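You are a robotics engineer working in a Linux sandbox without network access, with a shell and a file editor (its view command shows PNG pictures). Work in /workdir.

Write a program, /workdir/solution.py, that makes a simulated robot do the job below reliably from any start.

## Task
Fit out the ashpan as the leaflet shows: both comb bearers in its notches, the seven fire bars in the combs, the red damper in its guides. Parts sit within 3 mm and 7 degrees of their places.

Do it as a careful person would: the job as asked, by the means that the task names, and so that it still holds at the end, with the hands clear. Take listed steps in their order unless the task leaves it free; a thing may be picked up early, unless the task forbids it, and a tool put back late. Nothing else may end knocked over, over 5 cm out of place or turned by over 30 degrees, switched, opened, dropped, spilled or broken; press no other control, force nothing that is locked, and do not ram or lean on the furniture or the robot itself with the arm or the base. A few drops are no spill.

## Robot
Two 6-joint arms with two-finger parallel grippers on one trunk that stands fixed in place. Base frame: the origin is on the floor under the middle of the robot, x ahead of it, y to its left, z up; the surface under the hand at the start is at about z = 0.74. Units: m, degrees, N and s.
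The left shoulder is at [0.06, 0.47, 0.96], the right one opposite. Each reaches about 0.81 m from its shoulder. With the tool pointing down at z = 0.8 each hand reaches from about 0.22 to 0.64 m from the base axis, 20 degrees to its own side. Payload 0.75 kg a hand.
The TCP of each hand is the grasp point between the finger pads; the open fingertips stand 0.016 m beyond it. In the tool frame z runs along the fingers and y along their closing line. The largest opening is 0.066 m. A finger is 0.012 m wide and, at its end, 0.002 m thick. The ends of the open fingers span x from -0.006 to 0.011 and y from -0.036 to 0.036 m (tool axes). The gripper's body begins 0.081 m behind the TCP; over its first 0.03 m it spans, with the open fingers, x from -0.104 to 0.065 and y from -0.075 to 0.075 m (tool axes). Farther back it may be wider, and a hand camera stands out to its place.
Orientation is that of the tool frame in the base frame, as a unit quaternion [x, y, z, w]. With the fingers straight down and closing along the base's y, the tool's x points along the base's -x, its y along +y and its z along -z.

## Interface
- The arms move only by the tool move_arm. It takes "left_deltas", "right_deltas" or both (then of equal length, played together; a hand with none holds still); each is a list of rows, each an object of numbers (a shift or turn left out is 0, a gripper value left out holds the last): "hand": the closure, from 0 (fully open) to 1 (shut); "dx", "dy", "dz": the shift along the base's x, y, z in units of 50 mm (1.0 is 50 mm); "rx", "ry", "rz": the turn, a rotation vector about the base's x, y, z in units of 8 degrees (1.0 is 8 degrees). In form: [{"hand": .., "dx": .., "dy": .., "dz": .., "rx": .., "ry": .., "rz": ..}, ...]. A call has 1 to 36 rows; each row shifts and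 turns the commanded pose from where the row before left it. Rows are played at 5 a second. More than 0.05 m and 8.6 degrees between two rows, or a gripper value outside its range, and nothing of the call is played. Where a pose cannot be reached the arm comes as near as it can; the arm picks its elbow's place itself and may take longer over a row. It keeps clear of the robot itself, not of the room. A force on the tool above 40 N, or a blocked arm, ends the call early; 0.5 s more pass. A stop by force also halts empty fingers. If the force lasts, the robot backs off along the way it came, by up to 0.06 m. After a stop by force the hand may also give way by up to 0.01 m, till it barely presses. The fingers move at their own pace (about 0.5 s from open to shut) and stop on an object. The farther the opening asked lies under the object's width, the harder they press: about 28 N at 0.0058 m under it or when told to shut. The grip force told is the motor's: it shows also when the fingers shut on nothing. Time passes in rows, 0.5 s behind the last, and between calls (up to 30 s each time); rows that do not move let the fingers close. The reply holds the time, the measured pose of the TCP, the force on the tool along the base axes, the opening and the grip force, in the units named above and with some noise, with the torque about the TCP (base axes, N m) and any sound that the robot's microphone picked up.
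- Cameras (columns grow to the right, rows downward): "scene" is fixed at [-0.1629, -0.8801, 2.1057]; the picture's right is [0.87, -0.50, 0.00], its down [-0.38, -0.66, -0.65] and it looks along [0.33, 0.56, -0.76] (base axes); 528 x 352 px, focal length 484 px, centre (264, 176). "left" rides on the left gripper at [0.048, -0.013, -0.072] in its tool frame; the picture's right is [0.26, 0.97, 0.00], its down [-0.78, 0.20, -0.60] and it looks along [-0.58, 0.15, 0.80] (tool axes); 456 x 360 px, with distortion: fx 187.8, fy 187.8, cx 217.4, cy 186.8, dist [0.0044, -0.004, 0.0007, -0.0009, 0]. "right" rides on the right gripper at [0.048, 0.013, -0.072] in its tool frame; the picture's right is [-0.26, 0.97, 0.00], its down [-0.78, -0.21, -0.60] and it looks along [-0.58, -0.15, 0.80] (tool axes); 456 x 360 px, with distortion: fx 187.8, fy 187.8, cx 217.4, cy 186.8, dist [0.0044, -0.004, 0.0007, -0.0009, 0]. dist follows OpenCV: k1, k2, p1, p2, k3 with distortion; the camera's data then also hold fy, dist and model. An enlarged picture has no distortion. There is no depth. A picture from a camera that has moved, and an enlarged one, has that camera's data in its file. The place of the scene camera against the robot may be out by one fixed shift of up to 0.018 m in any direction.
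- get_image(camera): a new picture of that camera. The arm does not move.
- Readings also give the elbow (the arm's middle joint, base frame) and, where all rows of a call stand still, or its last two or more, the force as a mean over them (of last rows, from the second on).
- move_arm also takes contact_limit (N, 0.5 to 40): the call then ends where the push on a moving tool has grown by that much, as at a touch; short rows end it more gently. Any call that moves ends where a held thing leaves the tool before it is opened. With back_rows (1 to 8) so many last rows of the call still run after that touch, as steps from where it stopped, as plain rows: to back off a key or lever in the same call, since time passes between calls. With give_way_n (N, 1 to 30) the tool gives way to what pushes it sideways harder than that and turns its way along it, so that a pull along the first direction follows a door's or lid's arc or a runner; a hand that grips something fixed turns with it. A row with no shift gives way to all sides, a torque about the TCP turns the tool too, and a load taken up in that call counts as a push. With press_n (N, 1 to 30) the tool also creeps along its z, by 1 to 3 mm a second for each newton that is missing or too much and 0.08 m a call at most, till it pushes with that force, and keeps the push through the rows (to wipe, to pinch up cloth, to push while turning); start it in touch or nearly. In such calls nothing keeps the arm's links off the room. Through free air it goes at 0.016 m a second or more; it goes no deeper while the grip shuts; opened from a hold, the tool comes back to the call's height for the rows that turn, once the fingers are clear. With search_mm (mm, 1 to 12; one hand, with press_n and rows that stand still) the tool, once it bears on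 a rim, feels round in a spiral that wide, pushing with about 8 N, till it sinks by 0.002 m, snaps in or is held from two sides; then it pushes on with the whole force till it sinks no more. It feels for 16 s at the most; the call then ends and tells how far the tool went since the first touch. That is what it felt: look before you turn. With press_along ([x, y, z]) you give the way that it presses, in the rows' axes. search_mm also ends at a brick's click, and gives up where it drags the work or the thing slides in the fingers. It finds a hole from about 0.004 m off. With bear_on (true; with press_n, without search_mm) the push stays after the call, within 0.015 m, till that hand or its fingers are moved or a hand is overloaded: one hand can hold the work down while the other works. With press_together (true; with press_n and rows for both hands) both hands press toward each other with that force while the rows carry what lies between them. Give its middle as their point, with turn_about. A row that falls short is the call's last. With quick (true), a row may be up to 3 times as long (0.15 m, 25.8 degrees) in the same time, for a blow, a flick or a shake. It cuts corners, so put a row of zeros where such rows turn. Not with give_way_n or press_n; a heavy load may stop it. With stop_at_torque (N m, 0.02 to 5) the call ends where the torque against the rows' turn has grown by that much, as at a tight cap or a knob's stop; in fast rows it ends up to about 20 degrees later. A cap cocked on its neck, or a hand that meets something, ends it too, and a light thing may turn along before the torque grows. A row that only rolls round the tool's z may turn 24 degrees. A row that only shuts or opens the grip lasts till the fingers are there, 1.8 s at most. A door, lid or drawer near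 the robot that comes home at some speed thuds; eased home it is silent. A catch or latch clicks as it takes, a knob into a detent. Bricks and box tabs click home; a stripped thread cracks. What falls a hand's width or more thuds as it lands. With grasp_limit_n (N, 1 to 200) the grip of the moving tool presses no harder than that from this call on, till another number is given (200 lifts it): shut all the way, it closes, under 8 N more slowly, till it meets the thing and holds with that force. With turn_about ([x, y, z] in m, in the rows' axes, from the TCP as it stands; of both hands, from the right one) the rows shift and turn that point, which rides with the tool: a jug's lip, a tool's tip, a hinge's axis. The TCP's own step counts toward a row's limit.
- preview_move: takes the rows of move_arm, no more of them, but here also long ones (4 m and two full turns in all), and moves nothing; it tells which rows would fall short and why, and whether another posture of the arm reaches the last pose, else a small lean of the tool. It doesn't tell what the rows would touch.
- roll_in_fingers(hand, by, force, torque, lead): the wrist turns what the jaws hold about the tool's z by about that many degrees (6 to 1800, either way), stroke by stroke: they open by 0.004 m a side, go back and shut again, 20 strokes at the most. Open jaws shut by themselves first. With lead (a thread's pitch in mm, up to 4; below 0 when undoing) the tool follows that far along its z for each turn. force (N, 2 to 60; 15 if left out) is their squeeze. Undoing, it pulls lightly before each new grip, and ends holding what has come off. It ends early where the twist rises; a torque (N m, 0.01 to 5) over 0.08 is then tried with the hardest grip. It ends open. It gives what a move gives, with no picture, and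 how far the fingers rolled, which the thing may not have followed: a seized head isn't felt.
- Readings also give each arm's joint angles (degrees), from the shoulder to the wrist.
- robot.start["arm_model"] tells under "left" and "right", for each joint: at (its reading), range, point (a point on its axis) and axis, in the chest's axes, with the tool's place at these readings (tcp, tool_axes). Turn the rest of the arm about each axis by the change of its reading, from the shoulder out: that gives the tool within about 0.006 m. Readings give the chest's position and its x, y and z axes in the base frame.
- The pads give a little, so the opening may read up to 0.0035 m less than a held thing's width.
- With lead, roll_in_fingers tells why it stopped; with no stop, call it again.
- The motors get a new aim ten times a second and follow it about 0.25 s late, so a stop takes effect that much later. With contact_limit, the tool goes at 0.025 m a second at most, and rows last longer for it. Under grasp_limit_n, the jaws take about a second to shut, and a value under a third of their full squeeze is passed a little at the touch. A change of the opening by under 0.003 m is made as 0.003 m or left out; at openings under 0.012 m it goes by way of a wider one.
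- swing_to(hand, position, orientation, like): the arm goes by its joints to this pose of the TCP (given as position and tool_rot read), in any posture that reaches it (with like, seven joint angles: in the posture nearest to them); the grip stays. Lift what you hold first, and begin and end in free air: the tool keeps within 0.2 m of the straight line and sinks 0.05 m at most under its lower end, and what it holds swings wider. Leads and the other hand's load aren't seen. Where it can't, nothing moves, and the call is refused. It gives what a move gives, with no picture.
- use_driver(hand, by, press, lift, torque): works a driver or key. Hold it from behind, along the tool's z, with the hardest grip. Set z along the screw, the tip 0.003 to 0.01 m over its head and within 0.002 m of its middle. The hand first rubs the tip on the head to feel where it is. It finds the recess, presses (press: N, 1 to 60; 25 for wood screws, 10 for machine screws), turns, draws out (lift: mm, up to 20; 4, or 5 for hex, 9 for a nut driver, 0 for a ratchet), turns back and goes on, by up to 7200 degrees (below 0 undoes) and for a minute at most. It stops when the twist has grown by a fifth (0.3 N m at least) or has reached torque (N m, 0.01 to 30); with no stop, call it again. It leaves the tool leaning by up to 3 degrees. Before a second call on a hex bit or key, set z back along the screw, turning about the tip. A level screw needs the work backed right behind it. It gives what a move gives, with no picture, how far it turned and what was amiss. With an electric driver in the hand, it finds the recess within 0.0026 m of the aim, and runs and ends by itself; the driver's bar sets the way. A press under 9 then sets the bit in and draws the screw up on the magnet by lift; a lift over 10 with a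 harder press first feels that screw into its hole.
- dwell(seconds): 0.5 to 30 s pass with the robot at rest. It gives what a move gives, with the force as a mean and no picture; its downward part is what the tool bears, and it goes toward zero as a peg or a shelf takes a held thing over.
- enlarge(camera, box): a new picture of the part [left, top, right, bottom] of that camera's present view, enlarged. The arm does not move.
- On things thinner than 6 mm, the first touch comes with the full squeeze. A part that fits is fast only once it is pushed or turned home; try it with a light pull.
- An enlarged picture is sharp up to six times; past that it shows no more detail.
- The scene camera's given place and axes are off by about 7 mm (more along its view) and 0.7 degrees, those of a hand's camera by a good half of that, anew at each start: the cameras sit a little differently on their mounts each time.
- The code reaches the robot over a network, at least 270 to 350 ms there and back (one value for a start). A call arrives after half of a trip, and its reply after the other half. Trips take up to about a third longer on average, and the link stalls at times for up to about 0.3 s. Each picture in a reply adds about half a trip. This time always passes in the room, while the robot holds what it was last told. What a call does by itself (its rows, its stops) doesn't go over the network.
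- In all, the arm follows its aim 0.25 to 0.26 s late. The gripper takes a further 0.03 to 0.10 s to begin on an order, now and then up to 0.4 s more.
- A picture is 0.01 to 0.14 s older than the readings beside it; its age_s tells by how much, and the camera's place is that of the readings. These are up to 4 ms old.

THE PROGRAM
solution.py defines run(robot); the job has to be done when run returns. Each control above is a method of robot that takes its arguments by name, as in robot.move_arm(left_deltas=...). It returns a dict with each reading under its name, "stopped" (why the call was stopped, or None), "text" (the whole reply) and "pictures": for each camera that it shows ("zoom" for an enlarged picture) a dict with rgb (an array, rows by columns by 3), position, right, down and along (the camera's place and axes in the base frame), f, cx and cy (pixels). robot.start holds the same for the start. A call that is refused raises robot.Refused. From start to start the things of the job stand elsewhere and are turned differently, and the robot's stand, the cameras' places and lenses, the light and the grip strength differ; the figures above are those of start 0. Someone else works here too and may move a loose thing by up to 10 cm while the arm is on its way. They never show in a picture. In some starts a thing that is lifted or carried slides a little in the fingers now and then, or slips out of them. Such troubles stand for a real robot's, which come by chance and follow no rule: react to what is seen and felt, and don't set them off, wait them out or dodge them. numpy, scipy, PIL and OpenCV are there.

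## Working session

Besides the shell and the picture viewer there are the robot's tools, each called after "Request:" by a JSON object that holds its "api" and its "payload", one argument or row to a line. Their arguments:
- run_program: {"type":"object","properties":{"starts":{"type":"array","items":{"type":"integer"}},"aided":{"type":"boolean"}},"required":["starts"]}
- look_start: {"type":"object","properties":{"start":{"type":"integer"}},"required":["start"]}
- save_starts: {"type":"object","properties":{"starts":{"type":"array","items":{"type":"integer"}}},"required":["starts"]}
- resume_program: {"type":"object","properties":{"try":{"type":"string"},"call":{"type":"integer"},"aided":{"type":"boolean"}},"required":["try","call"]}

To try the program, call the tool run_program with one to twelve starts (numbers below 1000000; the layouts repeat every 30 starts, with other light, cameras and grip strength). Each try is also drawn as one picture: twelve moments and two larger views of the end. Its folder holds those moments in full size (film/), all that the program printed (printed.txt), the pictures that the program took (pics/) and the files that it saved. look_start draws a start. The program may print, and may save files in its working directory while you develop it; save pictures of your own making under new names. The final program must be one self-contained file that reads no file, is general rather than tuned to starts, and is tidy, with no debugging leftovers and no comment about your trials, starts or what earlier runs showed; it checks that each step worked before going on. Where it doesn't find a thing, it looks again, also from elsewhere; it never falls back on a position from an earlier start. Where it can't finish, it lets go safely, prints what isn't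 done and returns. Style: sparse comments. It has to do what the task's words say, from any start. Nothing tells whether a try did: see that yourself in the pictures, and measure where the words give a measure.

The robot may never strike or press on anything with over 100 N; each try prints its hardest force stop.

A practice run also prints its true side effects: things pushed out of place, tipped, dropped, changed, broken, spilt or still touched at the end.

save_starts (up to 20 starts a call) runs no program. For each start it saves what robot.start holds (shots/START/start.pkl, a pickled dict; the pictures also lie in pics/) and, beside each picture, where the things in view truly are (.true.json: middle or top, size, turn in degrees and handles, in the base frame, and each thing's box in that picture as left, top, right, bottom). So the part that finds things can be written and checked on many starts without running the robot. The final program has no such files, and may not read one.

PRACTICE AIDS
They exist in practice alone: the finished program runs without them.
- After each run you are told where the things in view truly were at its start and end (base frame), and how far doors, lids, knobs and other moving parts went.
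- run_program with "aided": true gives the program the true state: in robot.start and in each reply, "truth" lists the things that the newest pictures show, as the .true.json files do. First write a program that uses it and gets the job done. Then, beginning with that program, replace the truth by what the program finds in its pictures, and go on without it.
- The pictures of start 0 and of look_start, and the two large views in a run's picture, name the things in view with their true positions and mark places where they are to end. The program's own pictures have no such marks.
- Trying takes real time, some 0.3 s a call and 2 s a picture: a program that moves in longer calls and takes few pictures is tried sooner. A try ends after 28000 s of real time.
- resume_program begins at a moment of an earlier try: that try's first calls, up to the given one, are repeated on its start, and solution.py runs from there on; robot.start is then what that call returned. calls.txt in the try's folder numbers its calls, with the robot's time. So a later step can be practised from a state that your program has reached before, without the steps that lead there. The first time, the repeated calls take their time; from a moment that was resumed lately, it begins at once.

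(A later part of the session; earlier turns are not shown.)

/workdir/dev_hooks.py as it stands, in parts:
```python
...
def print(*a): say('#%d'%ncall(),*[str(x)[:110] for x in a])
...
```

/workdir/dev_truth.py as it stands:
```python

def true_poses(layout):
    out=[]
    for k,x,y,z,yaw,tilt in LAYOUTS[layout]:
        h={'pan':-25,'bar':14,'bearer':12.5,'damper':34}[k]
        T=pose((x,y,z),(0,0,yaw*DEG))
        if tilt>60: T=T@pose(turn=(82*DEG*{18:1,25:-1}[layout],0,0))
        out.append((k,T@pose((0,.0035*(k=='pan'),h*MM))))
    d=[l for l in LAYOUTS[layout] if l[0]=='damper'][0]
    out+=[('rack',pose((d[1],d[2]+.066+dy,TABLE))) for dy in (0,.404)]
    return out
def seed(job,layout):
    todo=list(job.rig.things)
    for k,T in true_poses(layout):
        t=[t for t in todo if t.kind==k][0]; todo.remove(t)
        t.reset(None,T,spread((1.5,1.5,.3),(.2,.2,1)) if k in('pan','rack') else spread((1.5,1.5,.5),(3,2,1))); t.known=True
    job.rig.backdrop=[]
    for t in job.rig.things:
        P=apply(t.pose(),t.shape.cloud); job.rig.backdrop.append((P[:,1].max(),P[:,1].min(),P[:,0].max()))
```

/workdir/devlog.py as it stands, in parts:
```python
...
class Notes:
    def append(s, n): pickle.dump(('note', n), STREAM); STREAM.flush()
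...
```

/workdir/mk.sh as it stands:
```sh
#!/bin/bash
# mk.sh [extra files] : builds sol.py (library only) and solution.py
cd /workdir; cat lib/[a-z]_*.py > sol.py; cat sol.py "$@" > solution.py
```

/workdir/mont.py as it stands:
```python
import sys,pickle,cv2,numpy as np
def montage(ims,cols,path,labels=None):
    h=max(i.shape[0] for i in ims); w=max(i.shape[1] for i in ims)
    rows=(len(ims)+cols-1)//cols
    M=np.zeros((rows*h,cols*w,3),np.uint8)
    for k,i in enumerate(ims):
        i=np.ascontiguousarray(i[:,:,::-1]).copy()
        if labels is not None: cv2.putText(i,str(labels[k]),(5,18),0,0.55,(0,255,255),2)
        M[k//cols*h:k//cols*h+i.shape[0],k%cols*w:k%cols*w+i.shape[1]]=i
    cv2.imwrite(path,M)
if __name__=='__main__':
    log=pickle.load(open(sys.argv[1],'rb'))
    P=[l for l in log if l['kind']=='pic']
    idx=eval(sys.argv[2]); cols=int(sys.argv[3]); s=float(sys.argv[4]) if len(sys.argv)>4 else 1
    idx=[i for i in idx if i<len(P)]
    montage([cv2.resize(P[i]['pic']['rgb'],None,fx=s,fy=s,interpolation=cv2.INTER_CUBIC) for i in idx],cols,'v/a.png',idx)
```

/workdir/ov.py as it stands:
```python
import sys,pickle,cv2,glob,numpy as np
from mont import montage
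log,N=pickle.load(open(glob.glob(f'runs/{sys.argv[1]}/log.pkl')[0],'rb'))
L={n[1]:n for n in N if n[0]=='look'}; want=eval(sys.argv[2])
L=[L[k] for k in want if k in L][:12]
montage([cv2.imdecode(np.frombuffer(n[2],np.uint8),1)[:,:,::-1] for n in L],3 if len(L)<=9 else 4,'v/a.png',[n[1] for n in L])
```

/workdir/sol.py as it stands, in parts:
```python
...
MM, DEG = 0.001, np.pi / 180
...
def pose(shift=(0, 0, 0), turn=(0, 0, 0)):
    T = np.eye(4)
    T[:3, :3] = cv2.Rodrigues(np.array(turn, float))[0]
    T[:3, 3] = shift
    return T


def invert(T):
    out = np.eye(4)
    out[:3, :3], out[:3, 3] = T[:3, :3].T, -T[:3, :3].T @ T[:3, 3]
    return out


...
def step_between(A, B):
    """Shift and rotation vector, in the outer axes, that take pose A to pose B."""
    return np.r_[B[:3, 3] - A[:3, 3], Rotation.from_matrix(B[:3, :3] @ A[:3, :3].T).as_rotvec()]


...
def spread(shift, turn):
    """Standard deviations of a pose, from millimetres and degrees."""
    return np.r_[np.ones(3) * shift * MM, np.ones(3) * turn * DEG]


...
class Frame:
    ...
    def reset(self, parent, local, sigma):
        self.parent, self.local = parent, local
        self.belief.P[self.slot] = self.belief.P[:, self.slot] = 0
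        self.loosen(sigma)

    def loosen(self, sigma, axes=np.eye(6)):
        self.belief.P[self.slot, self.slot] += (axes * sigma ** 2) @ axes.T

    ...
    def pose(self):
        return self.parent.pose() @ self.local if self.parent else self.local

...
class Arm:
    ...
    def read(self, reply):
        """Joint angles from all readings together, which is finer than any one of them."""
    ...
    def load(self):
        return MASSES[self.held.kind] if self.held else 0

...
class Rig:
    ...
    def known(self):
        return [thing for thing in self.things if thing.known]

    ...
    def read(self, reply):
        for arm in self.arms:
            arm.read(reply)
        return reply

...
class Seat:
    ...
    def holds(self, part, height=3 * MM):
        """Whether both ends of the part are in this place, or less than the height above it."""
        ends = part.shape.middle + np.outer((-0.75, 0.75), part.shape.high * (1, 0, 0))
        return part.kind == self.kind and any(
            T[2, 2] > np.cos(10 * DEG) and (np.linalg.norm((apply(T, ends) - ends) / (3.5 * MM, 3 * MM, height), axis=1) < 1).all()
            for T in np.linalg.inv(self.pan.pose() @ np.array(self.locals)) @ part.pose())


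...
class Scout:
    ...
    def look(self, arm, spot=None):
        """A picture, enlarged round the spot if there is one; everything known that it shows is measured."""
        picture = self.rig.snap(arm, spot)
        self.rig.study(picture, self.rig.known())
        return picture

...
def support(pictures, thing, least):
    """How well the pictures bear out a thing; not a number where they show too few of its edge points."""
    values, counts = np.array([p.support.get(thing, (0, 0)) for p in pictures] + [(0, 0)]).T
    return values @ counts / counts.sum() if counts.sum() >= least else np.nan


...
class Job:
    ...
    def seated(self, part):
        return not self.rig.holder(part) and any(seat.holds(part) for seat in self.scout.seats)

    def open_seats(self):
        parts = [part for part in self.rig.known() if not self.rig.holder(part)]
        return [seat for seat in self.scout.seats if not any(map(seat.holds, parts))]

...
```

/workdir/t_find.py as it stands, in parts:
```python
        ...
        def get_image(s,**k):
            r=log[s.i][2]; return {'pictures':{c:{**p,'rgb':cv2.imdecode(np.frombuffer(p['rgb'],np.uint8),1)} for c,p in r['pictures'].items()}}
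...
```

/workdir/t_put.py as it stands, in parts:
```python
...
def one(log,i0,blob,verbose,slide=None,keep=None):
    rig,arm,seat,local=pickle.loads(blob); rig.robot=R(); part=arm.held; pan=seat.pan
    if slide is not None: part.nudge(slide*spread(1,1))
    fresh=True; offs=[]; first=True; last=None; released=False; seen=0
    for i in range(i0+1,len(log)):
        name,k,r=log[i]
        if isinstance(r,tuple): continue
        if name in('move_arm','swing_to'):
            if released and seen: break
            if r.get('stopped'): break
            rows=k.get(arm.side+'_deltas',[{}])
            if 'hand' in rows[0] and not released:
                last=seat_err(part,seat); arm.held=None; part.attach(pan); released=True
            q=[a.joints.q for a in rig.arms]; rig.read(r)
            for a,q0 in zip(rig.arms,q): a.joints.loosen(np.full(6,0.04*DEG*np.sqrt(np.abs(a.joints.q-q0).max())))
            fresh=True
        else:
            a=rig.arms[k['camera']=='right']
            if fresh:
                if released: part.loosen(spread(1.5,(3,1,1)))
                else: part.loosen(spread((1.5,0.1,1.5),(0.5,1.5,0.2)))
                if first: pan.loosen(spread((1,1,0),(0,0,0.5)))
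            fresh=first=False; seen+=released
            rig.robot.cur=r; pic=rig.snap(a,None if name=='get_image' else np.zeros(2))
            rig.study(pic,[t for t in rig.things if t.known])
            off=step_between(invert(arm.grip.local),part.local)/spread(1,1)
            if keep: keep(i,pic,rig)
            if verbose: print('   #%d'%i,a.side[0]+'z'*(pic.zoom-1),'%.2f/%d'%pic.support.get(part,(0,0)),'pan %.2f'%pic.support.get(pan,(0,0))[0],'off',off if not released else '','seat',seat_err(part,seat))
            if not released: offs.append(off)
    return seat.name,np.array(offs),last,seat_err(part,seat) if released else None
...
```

View /workdir/v/a.png

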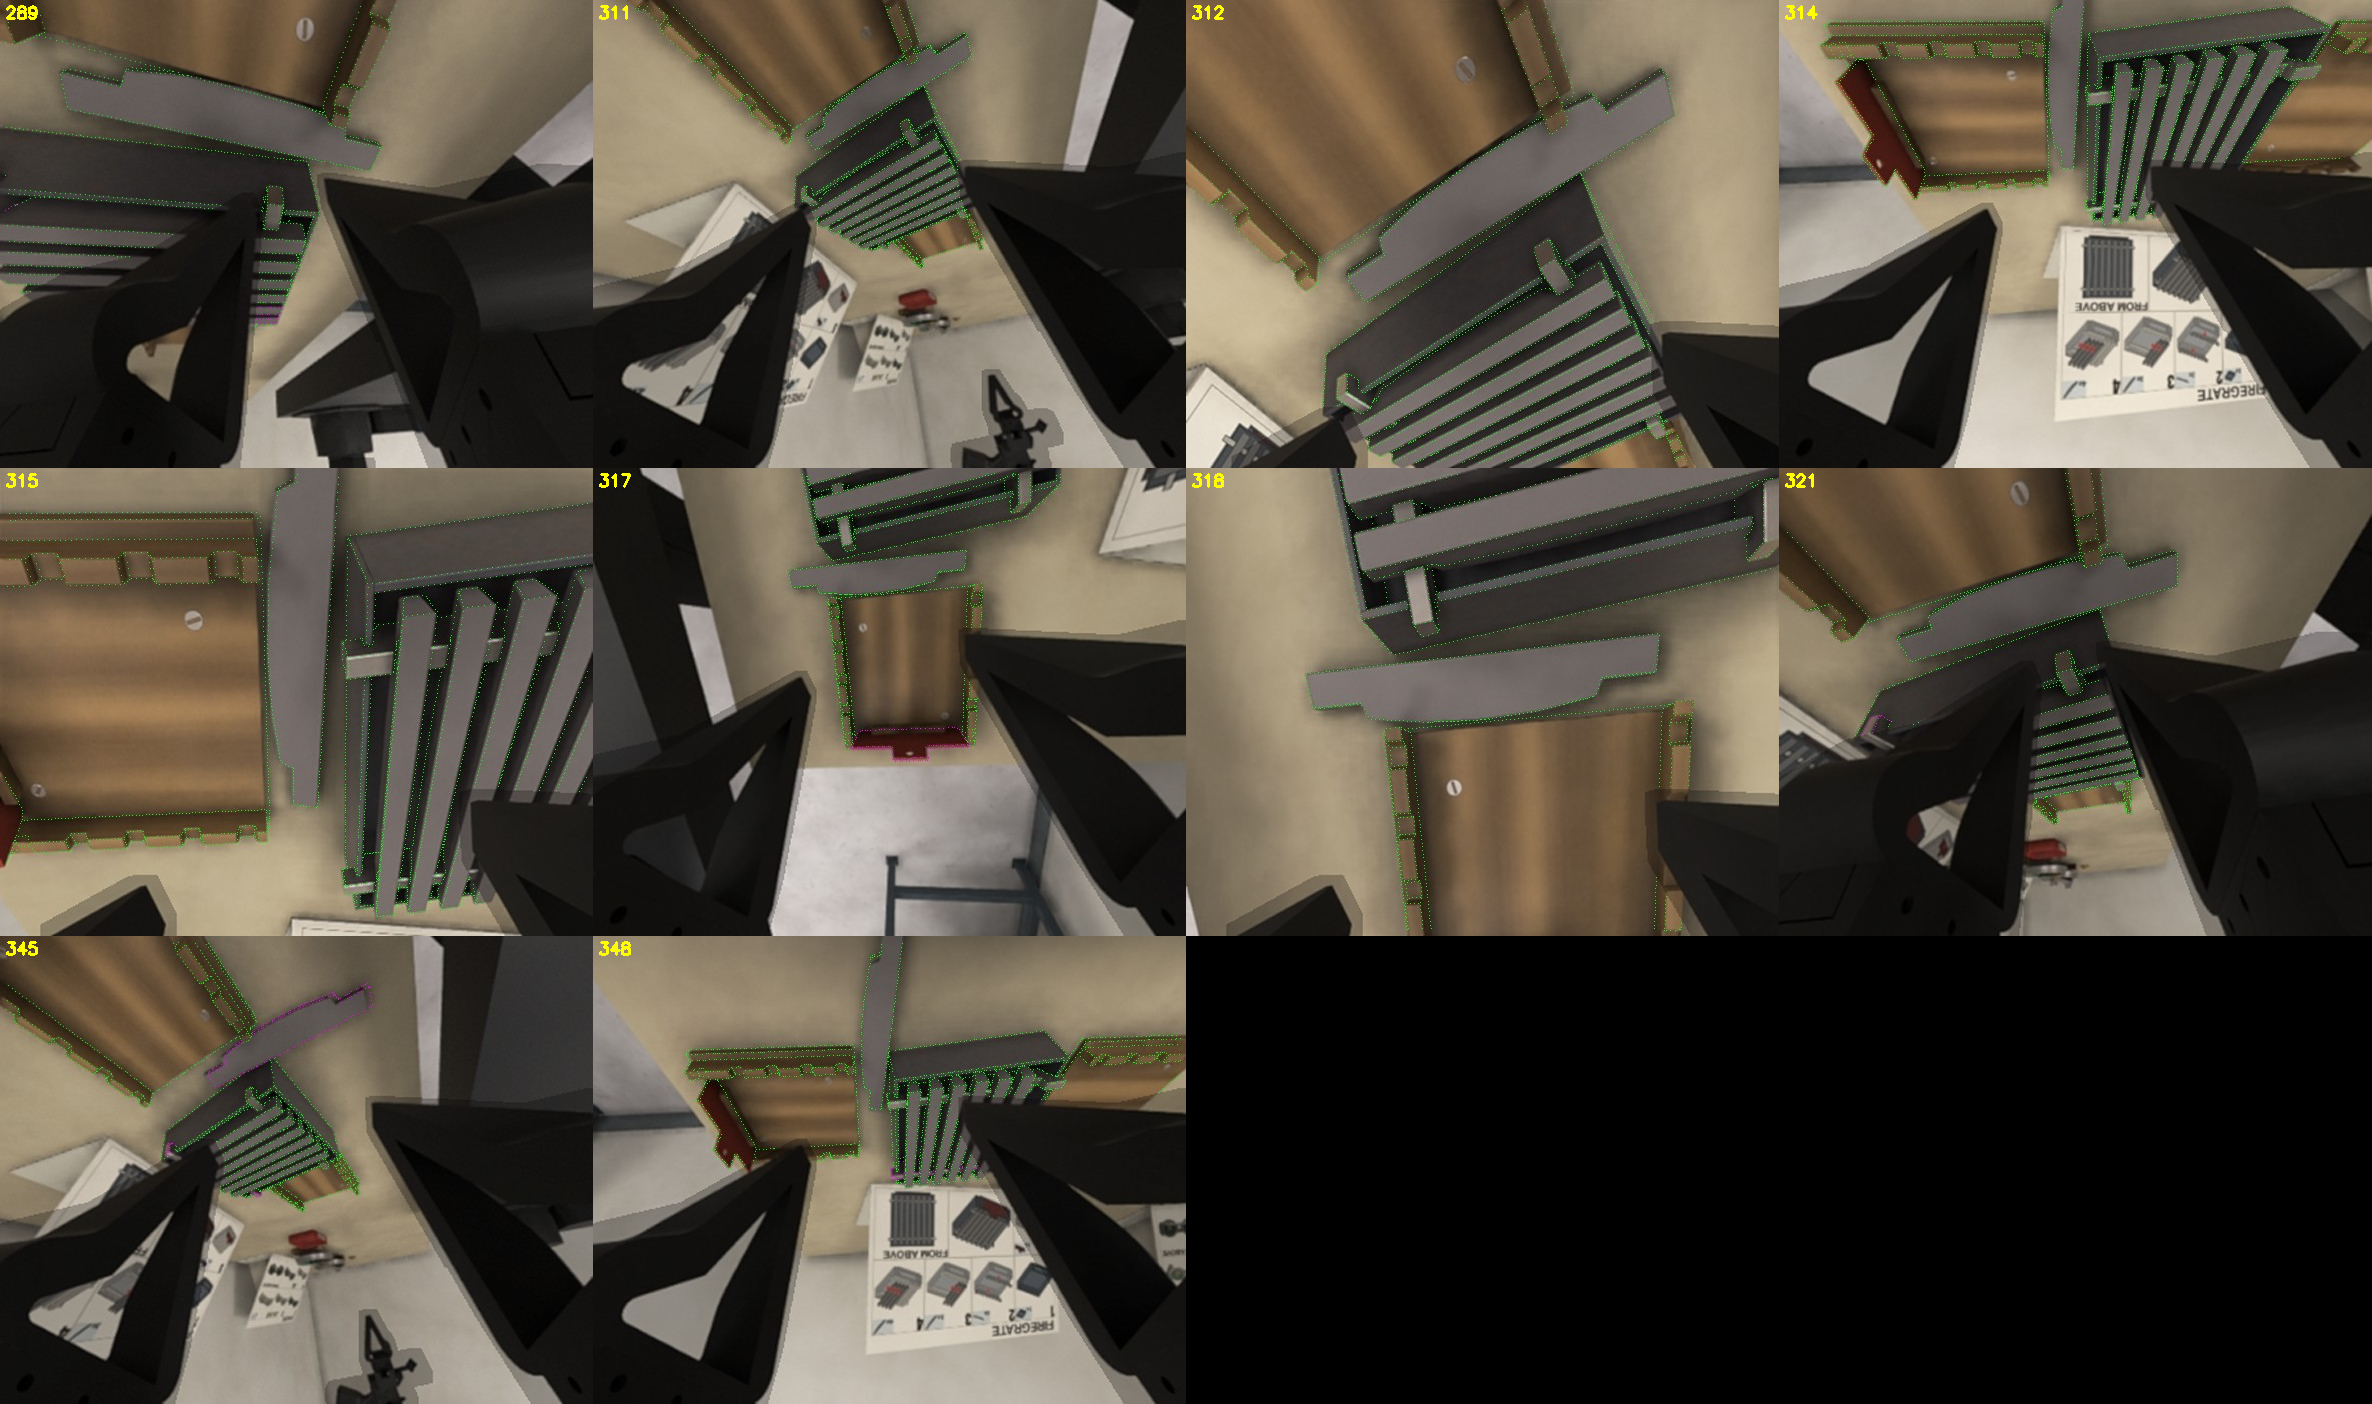

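```bash
cd /workdir; python3 ov.py 024_start73 "[356,359,362,367,370,373]"; python3 -c "
import cv2; print(cv2.imread('v/a.png').shape)"
```

```text
(936, 1779, 3)
```

View /workdir/v/a.png

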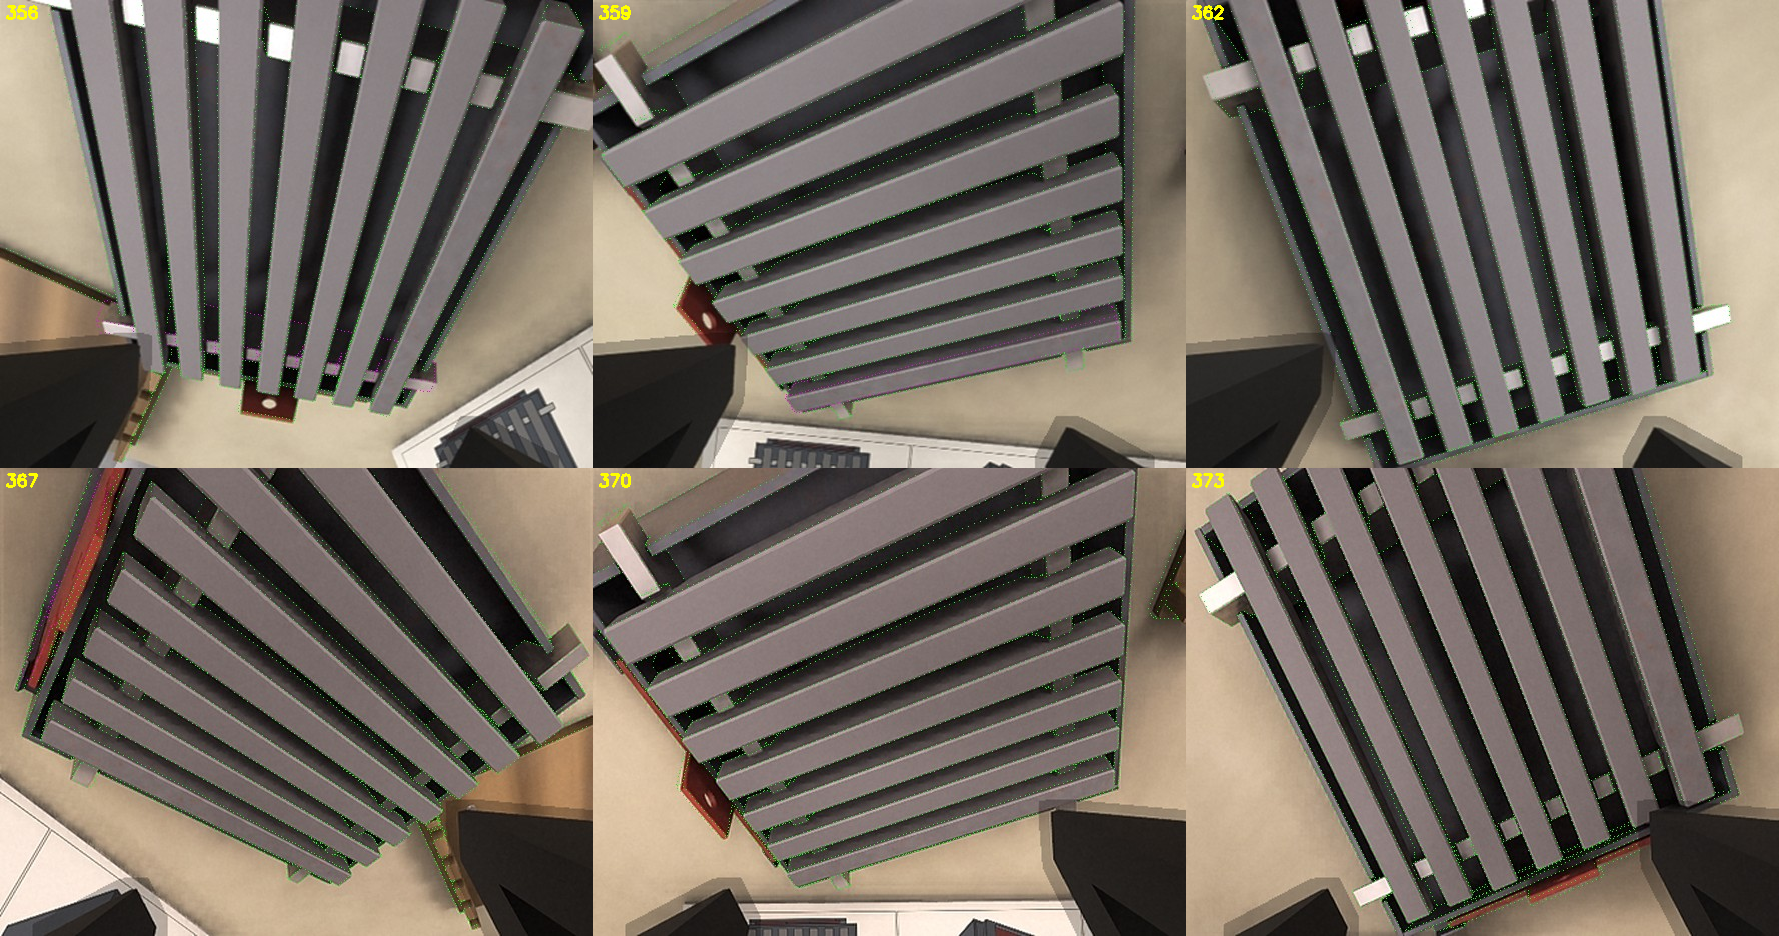

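```bash
cd /workdir; ls shots/0/pics; python3 -c "
import json
d=json.load(open('shots/18/pics/000_scene.true.json'))
print(type(d))
for t in (d if isinstance(d,list) else d.get('things',d)): print(t)
" | cut -c1-260; python3 - <<'E'
import pickle
log,N=pickle.load(open('/workdir/runs/024_start73/log.pkl','rb'))
e=log[356]; print(e[0],e[1],e[2].keys()); p=e[2]['pictures']; print({k:{kk:(type(vv).__name__) for kk,vv in v.items()} for k,v in p.items()})
E
cat replay.py | head -60
```

```text
000_left.json
000_left.png
000_left.true.json
000_right.json
000_right.png
000_right.true.json
000_scene.json
000_scene.png
000_scene.true.json
<class 'dict'>
{'name': 'ashpan', 'centre': [0.576, -0.008, 0.765], 'size': [0.162, 0.189, 0.05], 'yaw': 5.0, 'tilt': 0, 'foot_top_z': [0.74, 0.79], 'box': [269, 139, 356, 231]}
{'name': 'comb bearer', 'centre': [0.445, -0.207, 0.775], 'size': [0.176, 0.008, 0.025], 'yaw': 0.0, 'tilt': 0, 'foot_top_z': [0.762, 0.787], 'box': [204, 264, 297, 276]}
{'name': 'comb bearer', 'centre': [0.445, -0.24, 0.775], 'size': [0.176, 0.008, 0.025], 'yaw': 0.0, 'tilt': 0, 'foot_top_z': [0.762, 0.787], 'box': [203, 280, 298, 292]}
{'name': 'fire bar', 'centre': [0.377, 0.294, 0.744], 'size': [0.17, 0.012, 0.028], 'yaw': 179.0, 'tilt': 83, 'foot_top_z': [0.736, 0.752], 'box': [190, 88, 253, 99]}
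{'name': 'fire bar', 'centre': [0.445, 0.23, 0.764], 'size': [0.17, 0.012, 0.028], 'yaw': 0.0, 'tilt': 0, 'foot_top_z': [0.75, 0.778], 'box': [211, 99, 281, 111]}
{'name': 'fire bar', 'centre': [0.445, 0.197, 0.764], 'size': [0.17, 0.012, 0.028], 'yaw': 0.0, 'tilt': 0, 'foot_top_z': [0.75, 0.778], 'box': [211, 109, 282, 121]}
{'name': 'fire bar', 'centre': [0.445, 0.164, 0.764], 'size': [0.17, 0.012, 0.028], 'yaw': 0.0, 'tilt': 0, 'foot_top_z': [0.75, 0.778], 'box': [219, 119, 283, 131]}
{'name': 'fire bar', 'centre': [0.445, 0.131, 0.764], 'size': [0.17, 0.012, 0.028], 'yaw': 0.0, 'tilt': 0, 'foot_top_z': [0.75, 0.778], 'box': [224, 130, 283, 142]}
{'name': 'fire bar', 'centre': [0.445, -0.141, 0.764], 'size': [0.17, 0.012, 0.028], 'yaw': 0.0, 'tilt': 0, 'foot_top_z': [0.75, 0.778], 'box': [207, 234, 292, 246]}
{'name': 'fire bar', 'centre': [0.445, -0.174, 0.764], 'size': [0.17, 0.012, 0.028], 'yaw': 0.0, 'tilt': 0, 'foot_top_z': [0.75, 0.778], 'box': [207, 249, 294, 261]}
{'name': 'damper slide', 'centre': [0.445, -0.273, 0.782], 'size': [0.114, 0.003, 0.068], 'yaw': 0.0, 'tilt': 0, 'foot_top_z': [0.748, 0.816], 'box': [220, 295, 283, 310]}
enlarge {'camera': 'left', 'box': [102, 0, 330, 180]} dict_keys(['stopped', 'text', '1.99 times; it has an f, cx and cy of its own', 'pictures'])
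{'zoom': {'position': 'ndarray', 'right': 'ndarray', 'down': 'ndarray', 'along': 'ndarray', 'f': 'float', 'cx': 'float', 'cy': 'float', 'age_s': 'float', 'rgb': 'bytes'}}
from sol import *
from layouts import LAYOUTS
exec(open('/workdir/dev_truth.py').read())
import pickle,time,sys,glob
from mont import montage
np.set_printoptions(precision=2,suppress=True,linewidth=200)
def decode(r):
    r=dict(r); r['pictures']={c:{**p,'rgb':cv2.imdecode(np.frombuffer(p['rgb'],np.uint8),1)} for c,p in r['pictures'].items()}; return r
class Replay:
    def __init__(s,run):
        s.log,s.notes=pickle.load(open(glob.glob(f'/workdir/runs/{run}/log.pkl')[0],'rb')); s.start=s.log[0][2]; s.i=0
    def get_image(s,**k): return decode(s.log[s.i][2])
    enlarge=get_image
    def steps(s,rig,upto=10**9):
        for s.i,(name,k,r) in enumerate(s.log[:upto]):
            if name in('move_arm','swing_to') and isinstance(r,dict):
                q=[a.joints.q for a in rig.arms]; rig.read(r)
                for a,q0 in zip(rig.arms,q): a.joints.loosen(np.full(6,0.04*DEG*np.sqrt(np.abs(a.joints.q-q0).max())))
            if name in('get_image','enlarge'): yield s.i,rig.arms[k['camera']=='right']
def overlay(pic,items,scale=1.3,cam=None):
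    im=cv2.resize((255*(pic.rgb/255.)**.7*np.where(pic.free,1,.75)[:,:,None]).astype(np.uint8),None,fx=scale,fy=scale,interpolation=cv2.INTER_CUBIC)
    view=invert(pic.arm.pose_at(pic.q)@pic.arm.camera.local if cam is None else cam)
    for kind,T,col in items:
        e=Edges(pic,view@T,[(SHAPES[kind],np.eye(4))],[(SHAPES[k],view@U) for k,U,_ in items if U is not T])
        for u in pic.project(apply(view@T,e.points))*scale: im[int(u[1]),int(u[0])]=col
    return im

class Seq:
    """replays calls in order"""
    class Refused(Exception): pass
    def __init__(s,run):
        s.log,s.notes=pickle.load(open(glob.glob(f'/workdir/runs/{run}/log.pkl')[0],'rb')); s.start=s.log[0][2]; s.i=0
    def __getattr__(s,name):
        def call(**k):
            s.i+=1; n,_,r=s.log[s.i]; assert n==name,(s.i,n,name)
            return decode(r) if r.get('pictures') else r
        return call
def err(t,truth,gauge):
    best=None
    for k,T in truth:
        if k==t.kind:
            for F in (np.eye(4),HALF_TURN) if k!='pan' else (np.eye(4),):
                d=step_between(np.eye(4),invert(gauge@T@F)@t.pose())/spread(1,1)
                c=np.linalg.norm(d[:3])+abs(d[5])
                if best is None or c<best[0]: best=c,d
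    return best[1]
```

```bash
cd /workdir; tail -3 runs/024_start73/calls.txt | cut -c1-200; cat > solution.py <<'E'
def run(robot):
    for t in robot.start.get('truth', []): print(t)
    for cam in ('scene', 'left', 'right'):
        r = robot.get_image(camera=cam)
        print(cam)
        for t in r.get('truth', []):
            print({k: v for k, v in t.items() if k in ('name', 'centre', 'yaw', 'tilt', 'foot_top_z')})
E
```

```text
372 625.9 s get_image
373 626.5 s enlarge
374 630.6 s move_arm
```

Request:
{"api": "resume_program", "payload": {
  "try": "024_start73",
  "call": 373,
  "aided": true
}}

```text
start 73: the program ran to its end; ended at 628 s after 3 calls; force stops 0; side effects: none; picture: runs/026_start73/film.png
truly, at the start (base frame, m): ashpan middle [0.489, -0.005, 0.765], turned 21.0 degrees; comb bearer middle [0.395, -0.207, 0.775], turned 0.0 degrees; comb bearer middle [0.395, -0.24, 0.775], turned 0.0 degrees; fire bar middle [0.461, 0.365, 0.754], turned -35.0 degrees; fire bar middle [0.395, 0.23, 0.764], turned 0.0 degrees; fire bar middle [0.395, 0.197, 0.764], turned 0.0 degrees; fire bar middle [0.395, 0.164, 0.764], turned 0.0 degrees; fire bar middle [0.395, 0.131, 0.764], turned 0.0 degrees; fire bar middle [0.395, -0.141, 0.764], turned 0.0 degrees; fire bar middle [0.395, -0.174, 0.764], turned 0.0 degrees; damper slide middle [0.395, -0.273, 0.782], turned 0.0 degrees
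truly, at the end (base frame, m): ashpan middle [0.489, -0.005, 0.765], turned 21.0 degrees; comb bearer middle [0.51, -0.063, 0.782], turned -159.0 degrees; comb bearer middle [0.464, 0.059, 0.782], turned -160.0 degrees; fire bar middle [0.547, 0.02, 0.788], turned 111.0 degrees; fire bar middle [0.526, 0.013, 0.788], turned 111.0 degrees; fire bar middle [0.506, 0.005, 0.788], turned 111.0 degrees; fire bar middle [0.467, -0.01, 0.788], turned 111.0 degrees; fire bar middle [0.487, -0.002, 0.788], turned -69.0 degrees; fire bar middle [0.428, -0.023, 0.788], turned 110.0 degrees; fire bar middle [0.447, -0.016, 0.788], turned -69.0 degrees; damper slide middle [0.521, -0.09, 0.778], turned -160.0 degrees; firegrate leaflet middle [0.765, 0.051, 0.873], turned -93.0 degrees; scrap tray middle [0.575, 0.57, 0.754], turned -90.0 degrees
0.788], 'yaw': 111.0, 'tilt': 0, 'foot_top_z': [0.774, 0.802]}
{'name': 'fire bar', 'centre': [0.526, 0.013, 0.788], 'yaw': 111.0, 'tilt': 0, 'foot_top_z': [0.774, 0.802]}
{'name': 'fire bar', 'centre': [0.506, 0.005, 0.788], 'yaw': 111.0, 'tilt': 0, 'foot_top_z': [0.774, 0.802]}
{'name': 'fire bar', 'centre': [0.467, -0.01, 0.788], 'yaw': 111.0, 'tilt': 0, 'foot_top_z': [0.774, 0.802]}
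{'name': 'fire bar', 'centre': [0.487, -0.002, 0.788], 'yaw': -69.0, 'tilt': 0, 'foot_top_z': [0.774, 0.802]}
{'name': 'fire bar', 'centre': [0.428, -0.023, 0.788], 'yaw': 110.0, 'tilt': 0, 'foot_top_z': [0.774, 0.802]}
{'name': 'fire bar', 'centre': [0.447, -0.016, 0.788], 'yaw': -69.0, 'tilt': 0, 'foot_top_z': [0.774, 0.802]}
{'name': 'damper slide', 'centre': [0.521, -0.09, 0.778], 'yaw': -160.0, 'tilt': 0, 'foot_top_z': [0.744, 0.812]}
{'name': 'firegrate leaflet', 'centre': [0.765, 0.051, 0.873], 'yaw': -93.0, 'tilt': 0, 'foot_top_z': [0.74, 1.005]}
{'name': 'scrap tray', 'centre': [0.575, 0.57, 0.754], 'yaw': -90.0, 'tilt': 0, 'foot_top_z': [0.74, 0.768]}
right
{'name': 'ashpan', 'centre': [0.489, -0.005, 0.765], 'yaw': 21.0, 'tilt': 0, 'foot_top_z': [0.74, 0.79]}
{'name': 'comb bearer', 'centre': [0.51, -0.063, 0.782], 'yaw': -159.0, 'tilt': 0, 'foot_top_z': [0.77, 0.795]}
{'name': 'comb bearer', 'centre': [0.464, 0.059, 0.782], 'yaw': -160.0, 'tilt': 0, 'foot_top_z': [0.77, 0.795]}
{'name': 'fire bar', 'centre': [0.547, 0.02, 0.788], 'yaw': 111.0, 'tilt': 0, 'foot_top_z': [0.774, 0.802]}
{'name': 'fire bar', 'centre': [0.526, 0.013, 0.788], 'yaw': 111.0, 'tilt': 0, 'foot_top_z': [0.774, 0.802]}
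{'name': 'fire bar', 'centre': [0.506, 0.005, 0.788], 'yaw': 111.0, 'tilt': 0, 'foot_top_z': [0.774, 0.802]}
{'name': 'fire bar', 'centre': [0.467, -0.01, 0.788], 'yaw': 111.0, 'tilt': 0, 'foot_top_z': [0.774, 0.802]}
{'name': 'fire bar', 'centre': [0.487, -0.002, 0.788], 'yaw': -69.0, 'tilt': 0, 'foot_top_z': [0.774, 0.802]}
{'name': 'fire bar', 'centre': [0.428, -0.023, 0.788], 'yaw': 110.0, 'tilt': 0, 'foot_top_z': [0.774, 0.802]}
{'name': 'fire bar', 'centre': [0.447, -0.016, 0.788], 'yaw': -69.0, 'tilt': 0, 'foot_top_z': [0.774, 0.802]}
{'name': 'damper slide', 'centre': [0.521, -0.09, 0.778], 'yaw': -160.0, 'tilt': 0, 'foot_top_z': [0.744, 0.812]}
{'name': 'firegrate leaflet', 'centre': [0.765, 0.051, 0.873], 'yaw': -93.0, 'tilt': 0, 'foot_top_z': [0.74, 1.005]}
{'name': 'scrap tray', 'centre': [0.575, 0.57, 0.754], 'yaw': -90.0, 'tilt': 0, 'foot_top_z': [0.74, 0.768]}
```

```bash
cd /workdir; ./mk.sh dev_hooks.py devlog.py; cat state.py; echo ------; cat t_re.py; ls st | head -30; sed -n 30,62p lib/h_scout.py; df -h /workdir | tail -1
```

```text
"""state.py RUN CALL... : replay a run with its own program, export the belief just before these calls"""
import sys,os,pickle,types,numpy as np,cv2,tempfile
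def export(job):
    B=job.rig.belief; idx={id(f):i for i,f in enumerate(B.frames)}
    return dict(P=B.P.copy(),frames=[(None if f.local is None else f.local.copy(),idx.get(id(f.parent)),getattr(f,'known',None),getattr(f,'offset',None),getattr(f,'q',None)) for f in B.frames],
      backdrop=list(job.rig.backdrop),spot=job.spot,arms=[(a.gap,idx.get(id(a.held)),a.held and tuple(tuple(v) if isinstance(v,tuple) else v for v in a.grip.recipe),a.lag.gain.copy(),a.bias.copy()) for a in job.rig.arms],start=job.rig.robot.start)
def load(run,call,S):
    d=pickle.load(open(f'/workdir/st/{run}_{call}.pkl','rb'))
    class R: start=d['start']
    job=S.Job(R); B=job.rig.belief; B.P=d['P']
    for f,(local,parent,known,offset,q) in zip(B.frames,d['frames']):
        f.local,f.parent=local,None if parent is None else B.frames[parent]
        if known is not None: f.known=known
        if offset is not None: f.offset,f.q=offset,q
    job.rig.backdrop,job.spot=d['backdrop'],d['spot']
    for a,(gap,held,recipe,gain,bias) in zip(job.rig.arms,d['arms']):
        a.gap,a.lag.gain,a.bias=gap,gain,bias
        if held is not None: a.held=B.frames[held]; a.grip=S.Grip(recipe[0],S.Face(*recipe[1]),*recipe[2:]).moved(S.invert(a.held.local))
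    return job
if __name__=='__main__':
    run,calls=sys.argv[1],[int(c) for c in sys.argv[2:]]
    src=open(f'/workdir/runs/{run}/solution.py').read().split('\nimport pickle, time, traceback')[0]
    d=f'/tmp/replay/{run}'; os.makedirs(d,exist_ok=True); os.chdir(d)
    S=types.ModuleType('S'); exec(src,S.__dict__); S.NOTES=[]; S.keep=lambda *a:None
    np.set_printoptions(precision=2,suppress=True,linewidth=200)
    log,_=pickle.load(open(f'/workdir/runs/{run}/log.pkl','rb'))
    def picture(p,i,c):
        return {**p,'rgb':cv2.imdecode(np.frombuffer(p['rgb'],np.uint8),1)}
    class Done(BaseException): pass
    class Seq:
        class Refused(Exception): pass
        start=log[0][2]; i=0
        @property
        def log(s): return log[:s.i+1]
        def __getattr__(s,name):
            def call(**k):
                s.i+=1
                if s.i in calls: pickle.dump(export(job),open(f'/workdir/st/{run}_{s.i}.pkl','wb')); print('saved',s.i,flush=True)
                if s.i>=max(calls): raise Done
                n,_,r=log[s.i]; assert n==name,(s.i,n,name)
                if isinstance(r,tuple): raise s.Refused(r[1])
                return {**r,'pictures':{c:picture(p,s.i,c) for c,p in r['pictures'].items()}} if r.get('pictures') else r
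            return call
    job=S.Job(Seq())
    try: job.work(); job.finish()
    except Done: pass
------
"""finder benchmark on recorded recoveries: t_re.py [seeds] [filter]"""
import sol as S, sys, pickle, time, os, re, state
from sol import *
from cases import cases
np.set_printoptions(precision=0,suppress=True,linewidth=200)
def rpy(T): return Rotation.from_matrix(T[:3,:3]).as_euler('xyz',degrees=True).round()
LOGS={}
def prepare(run,first,last):
    if run not in LOGS: LOGS.clear(); LOGS[run]=pickle.load(open(f'runs/{run}/log.pkl','rb'))[0]
    log=LOGS[run]; job=state.load(run,first,S); rig,scout=job.rig,job.scout; cur=[0]
    def image(**k):
        r=log[cur[0]][2]; return {'pictures':{c:{**p,'rgb':cv2.imdecode(np.frombuffer(p['rgb'],np.uint8),1)} for c,p in r['pictures'].items()}}
    rig.robot.get_image=rig.robot.enlarge=image; pics=[]
    for i in range(first,last+1):
        cur[0]=i; name,k,r=log[i]
        if name in('move_arm','swing_to') and isinstance(r,dict):
            q=[a.joints.q for a in rig.arms]; rig.read(r)
            for a,q0 in zip(rig.arms,q): a.joints.loosen(np.full(6,0.04*DEG*np.sqrt(np.abs(a.joints.q-q0).max())))
        if name in('get_image','enlarge'): pics.append(scout.look(rig.arms[k['camera']=='right'],None if name=='get_image' else np.array([.4,0,.75])))
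    near=[t for t in rig.known() if np.linalg.norm((t.middle()-job.spot)[:2])<0.12 and not rig.holder(t)]
    for t in near: t.known=t.kind in FIXTURES or job.seated(t) or support(pics,t,200)>ENOUGH[t.kind]+0.25
    scout.review(pics,rig.known())
    return job,pics
CASES=[(f'022_start{r}',a,b) for r in (121,125,127,132) for a,b,_ in cases(f'022_start{r}') if os.path.exists(f'st/022_start{r}_{a}.pkl') and a>70]
if __name__=='__main__':
  for run,a,b in CASES:
    if len(sys.argv)>2 and not re.search(sys.argv[2],f'{run}_{a}'): continue
    out=[]; t0=time.process_time()
    for seed in range(int(sys.argv[1])):
        S.RANDOM=np.random.default_rng(seed)
        job,pics=prepare(run,a,b); lost=job.scout.missing(); job.scout.search(pics,(1500,800))
        out.append(' '.join('%s%s%s%.2f'%(t.kind[:3],t.middle()/MM,rpy(t.pose()),support(pics,t,1)) if t.known else '--%s MISSING--'%t.kind for t in lost if not t.known or abs(abs(rpy(t.pose())[0]))>8))
    print(run[9:],a,len(pics),'%.0fs'%((time.process_time()-t0)/len(out)),' | '.join(out),flush=True)
020_start10.pkl
020_start12.pkl
020_start13.pkl
020_start4.pkl
020_start9.pkl
021_start11_97.pkl
022_start121_122.pkl
022_start121_352.pkl
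022_start121_482.pkl
022_start121_92.pkl
022_start125_120.pkl
022_start125_142.pkl
022_start125_202.pkl
022_start125_226.pkl
022_start125_250.pkl
022_start125_475.pkl
022_start127_192.pkl
022_start127_267.pkl
022_start127_355.pkl
022_start127_429.pkl
022_start127_485.pkl
022_start127_572.pkl
022_start127_632.pkl
022_start127_96.pkl
022_start132_100.pkl
022_start132_110.pkl
022_start132_113.pkl
022_start132_150.pkl
022_start132_157.pkl
022_start132_160.pkl
    def look(self, arm, spot=None):
        """A picture, enlarged round the spot if there is one; everything known that it shows is measured."""
        picture = self.rig.snap(arm, spot)
        self.rig.study(picture, self.rig.known())
        return picture

    def park(self, arm):
        if np.abs(arm.joints.q - HOME * arm.mirror).max() > 5 * DEG:
            self.rig.go(arm, HOME * arm.mirror)

    def visit(self, arm, postures):
        """Go to the first of the postures that has room; tells whether there was one."""
        for q in postures:
            path = self.rig.route(arm, q) if arm.allows(q) and self.rig.room(arm, q) > 0.022 else None
            if path is not None:
                with contextlib.suppress(OutOfReach):
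                    self.rig.follow(arm, path)
                    return True
        return False

    def tour(self, arm, views):
        """Pictures from those of the views (spot, distance, yaw, lean) that the arm can get to."""
        rig, pictures = self.rig, []
        self.park(rig.other(arm))
        if arm.held is None and arm.gap < 0.06:
            rig.set_gap(arm, WIDEST)
        for spot, distance, yaw, lean in views:
            angles = (yaw, lean), (yaw, lean + 20), (yaw, lean - 15), (yaw, lean + 40), (yaw / 2, -25), (yaw / 3, -40)
            if self.visit(arm, [viewpoint(arm, spot, distance, a * arm.sign * DEG, b * DEG) for a, b in angles]):
                pictures += [self.look(arm), self.look(arm, spot)]
        return pictures

    def survey(self, twist=0):
/dev/vda        252G  8.9G   73G  11% /
```

```bash
cd /workdir; cat > insp_cases.py <<'E'
import re,sys
def case(run):
    L=open(f'/workdir/runs/{run}/verbose.txt').read().split('\n')
    i=[k for k,l in enumerate(L) if 'SEATED damper' in l]
    if not i: return None
    i=i[-1]
    a=int(re.findall(r'#(\d+)',L[i-1])[0])+1
    j=next(k for k in range(i,len(L)) if L[k].startswith('  review'))
    return a,int(re.findall(r'#(\d+)',L[j-1])[0])
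if __name__=='__main__':
    for r in sys.argv[1:]:
        c=case(r)
        if c: print(r,c[0])
E
python3 insp_cases.py 023_start70 024_start73 025_start82 025_start86 025_start88 023_start65 023_start64 025_start84 025_start83 025_start87 023_start66 024_start77 | tee /tmp/insp.txt; time (cat /tmp/insp.txt | OMP_NUM_THREADS=1 OPENBLAS_NUM_THREADS=1 xargs -P2 -L1 python3 state.py 2>&1 | grep -E 'saved|Error' )
```

```text
023_start70 361
024_start73 352
025_start82 364
025_start86 349
025_start88 404
023_start65 382
023_start64 359
025_start84 377
025_start83 350
025_start87 579
023_start66 372
024_start77 360
Still running in the background as job /tmp/bash_jobs.1000/6aaf9220df26 (pid 9212).
```

```bash
cd /workdir; cat > t_insp.py <<'E'
"""t_insp.py VARIANT... : final inspection on recorded runs"""
import sol as S, sys, pickle, os, state, glob
from sol import *
from insp_cases import case
np.set_printoptions(precision=1,suppress=True,linewidth=200)
def seat_err(p,seat): return min((step_between(np.eye(4),invert(seat.pan.pose()@l@pose(p.shape.middle))@p.pose()@pose(p.shape.middle))/spread(1,1) for l in seat.locals),key=lambda v:np.abs(v[3:]).sum())
def replay(job,log,first,last):
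    rig,scout=job.rig,job.scout; cur=[0]; pics=[]
    def image(**k):
        r=log[cur[0]][2]; return {'pictures':{c:{**p,'rgb':cv2.imdecode(np.frombuffer(p['rgb'],np.uint8),1)} for c,p in r['pictures'].items()}}
    rig.robot.get_image=rig.robot.enlarge=image
    for i in range(first-1,0,-1):
        if log[i][0]=='move_arm': break
    for i in range(first,last+1):
        cur[0]=i; name,k,r=log[i]
        if name in('move_arm','swing_to') and isinstance(r,dict):
            q=[a.joints.q for a in rig.arms]; rig.read(r)
            for a,q0 in zip(rig.arms,q): a.joints.loosen(np.full(6,0.04*DEG*np.sqrt(np.abs(a.joints.q-q0).max())))
        if name in('get_image','enlarge'): pics.append(scout.look(rig.arms[k['camera']=='right'],None if name=='get_image' else np.array([.4,0,.75])))
    return pics
def v0(job,parts):
    for p in parts: p.loosen(spread(1,(1.5,.5,.5)))
def v1(job,parts):
    for p in parts: p.loosen(spread(1,(.3,.3,.3)))
def v2(job,parts):
    job.scout.pan.loosen(spread((1,1,0),(0,0,.5)))
    for p in parts: p.loosen(spread(.7,(.3,.3,.3)))
def v3(job,parts):
    job.scout.pan.loosen(spread((1,1,0),(0,0,.5)))
    for seat in job.scout.seats:
        for p in parts:
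            if seat.holds(p): p.reset(seat.pan,min(seat.locals,key=lambda L:np.abs(L-p.local).sum()),spread((1,1,.5),.5))
def v4(job,parts):
    for seat in job.scout.seats:
        for p in parts:
            if seat.holds(p): p.reset(seat.pan,min(seat.locals,key=lambda L:np.abs(L-p.local).sum()),spread((1.2,1,.7),(.7,.5,.5)))
if __name__=='__main__':
  for run,a in [l.split() for l in open('/tmp/insp.txt')]:
    if not os.path.exists(f'st/{run}_{a}.pkl'): continue
    a,b=case(run); log=pickle.load(open(f'runs/{run}/log.pkl','rb'))[0]
    for v in sys.argv[1:]:
        S.RANDOM=np.random.default_rng(1)
        job=state.load(run,a,S); parts=[p for p in job.rig.known() if job.seated(p)]
        globals()[v](job,parts); pics=replay(job,log,a,b)
        out=[]
        for kind in ('bearer','bar','damper'):
            P=[p for p in parts if p.kind==kind]
            E=np.array([min((seat_err(p,s) for s in job.scout.seats if s.kind==kind),key=lambda v:np.abs(v[:3]).sum()) for p in P])
            out.append('%s %s %.2f'%(kind[:3],np.abs(E).max(0)[:4],min(support(pics,p,200) for p in P)))
        print(run[4:],v,len(parts),' | '.join(out),'pan %.2f'%support(pics,job.scout.pan,200),'OPEN' if job.open_seats() else '',flush=True)
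E
cat /tmp/bash_jobs.1000/6aaf9220df26/stdout | tail -5
```

```text
025_start84 377
025_start83 350
025_start87 579
023_start66 372
024_start77 360
```

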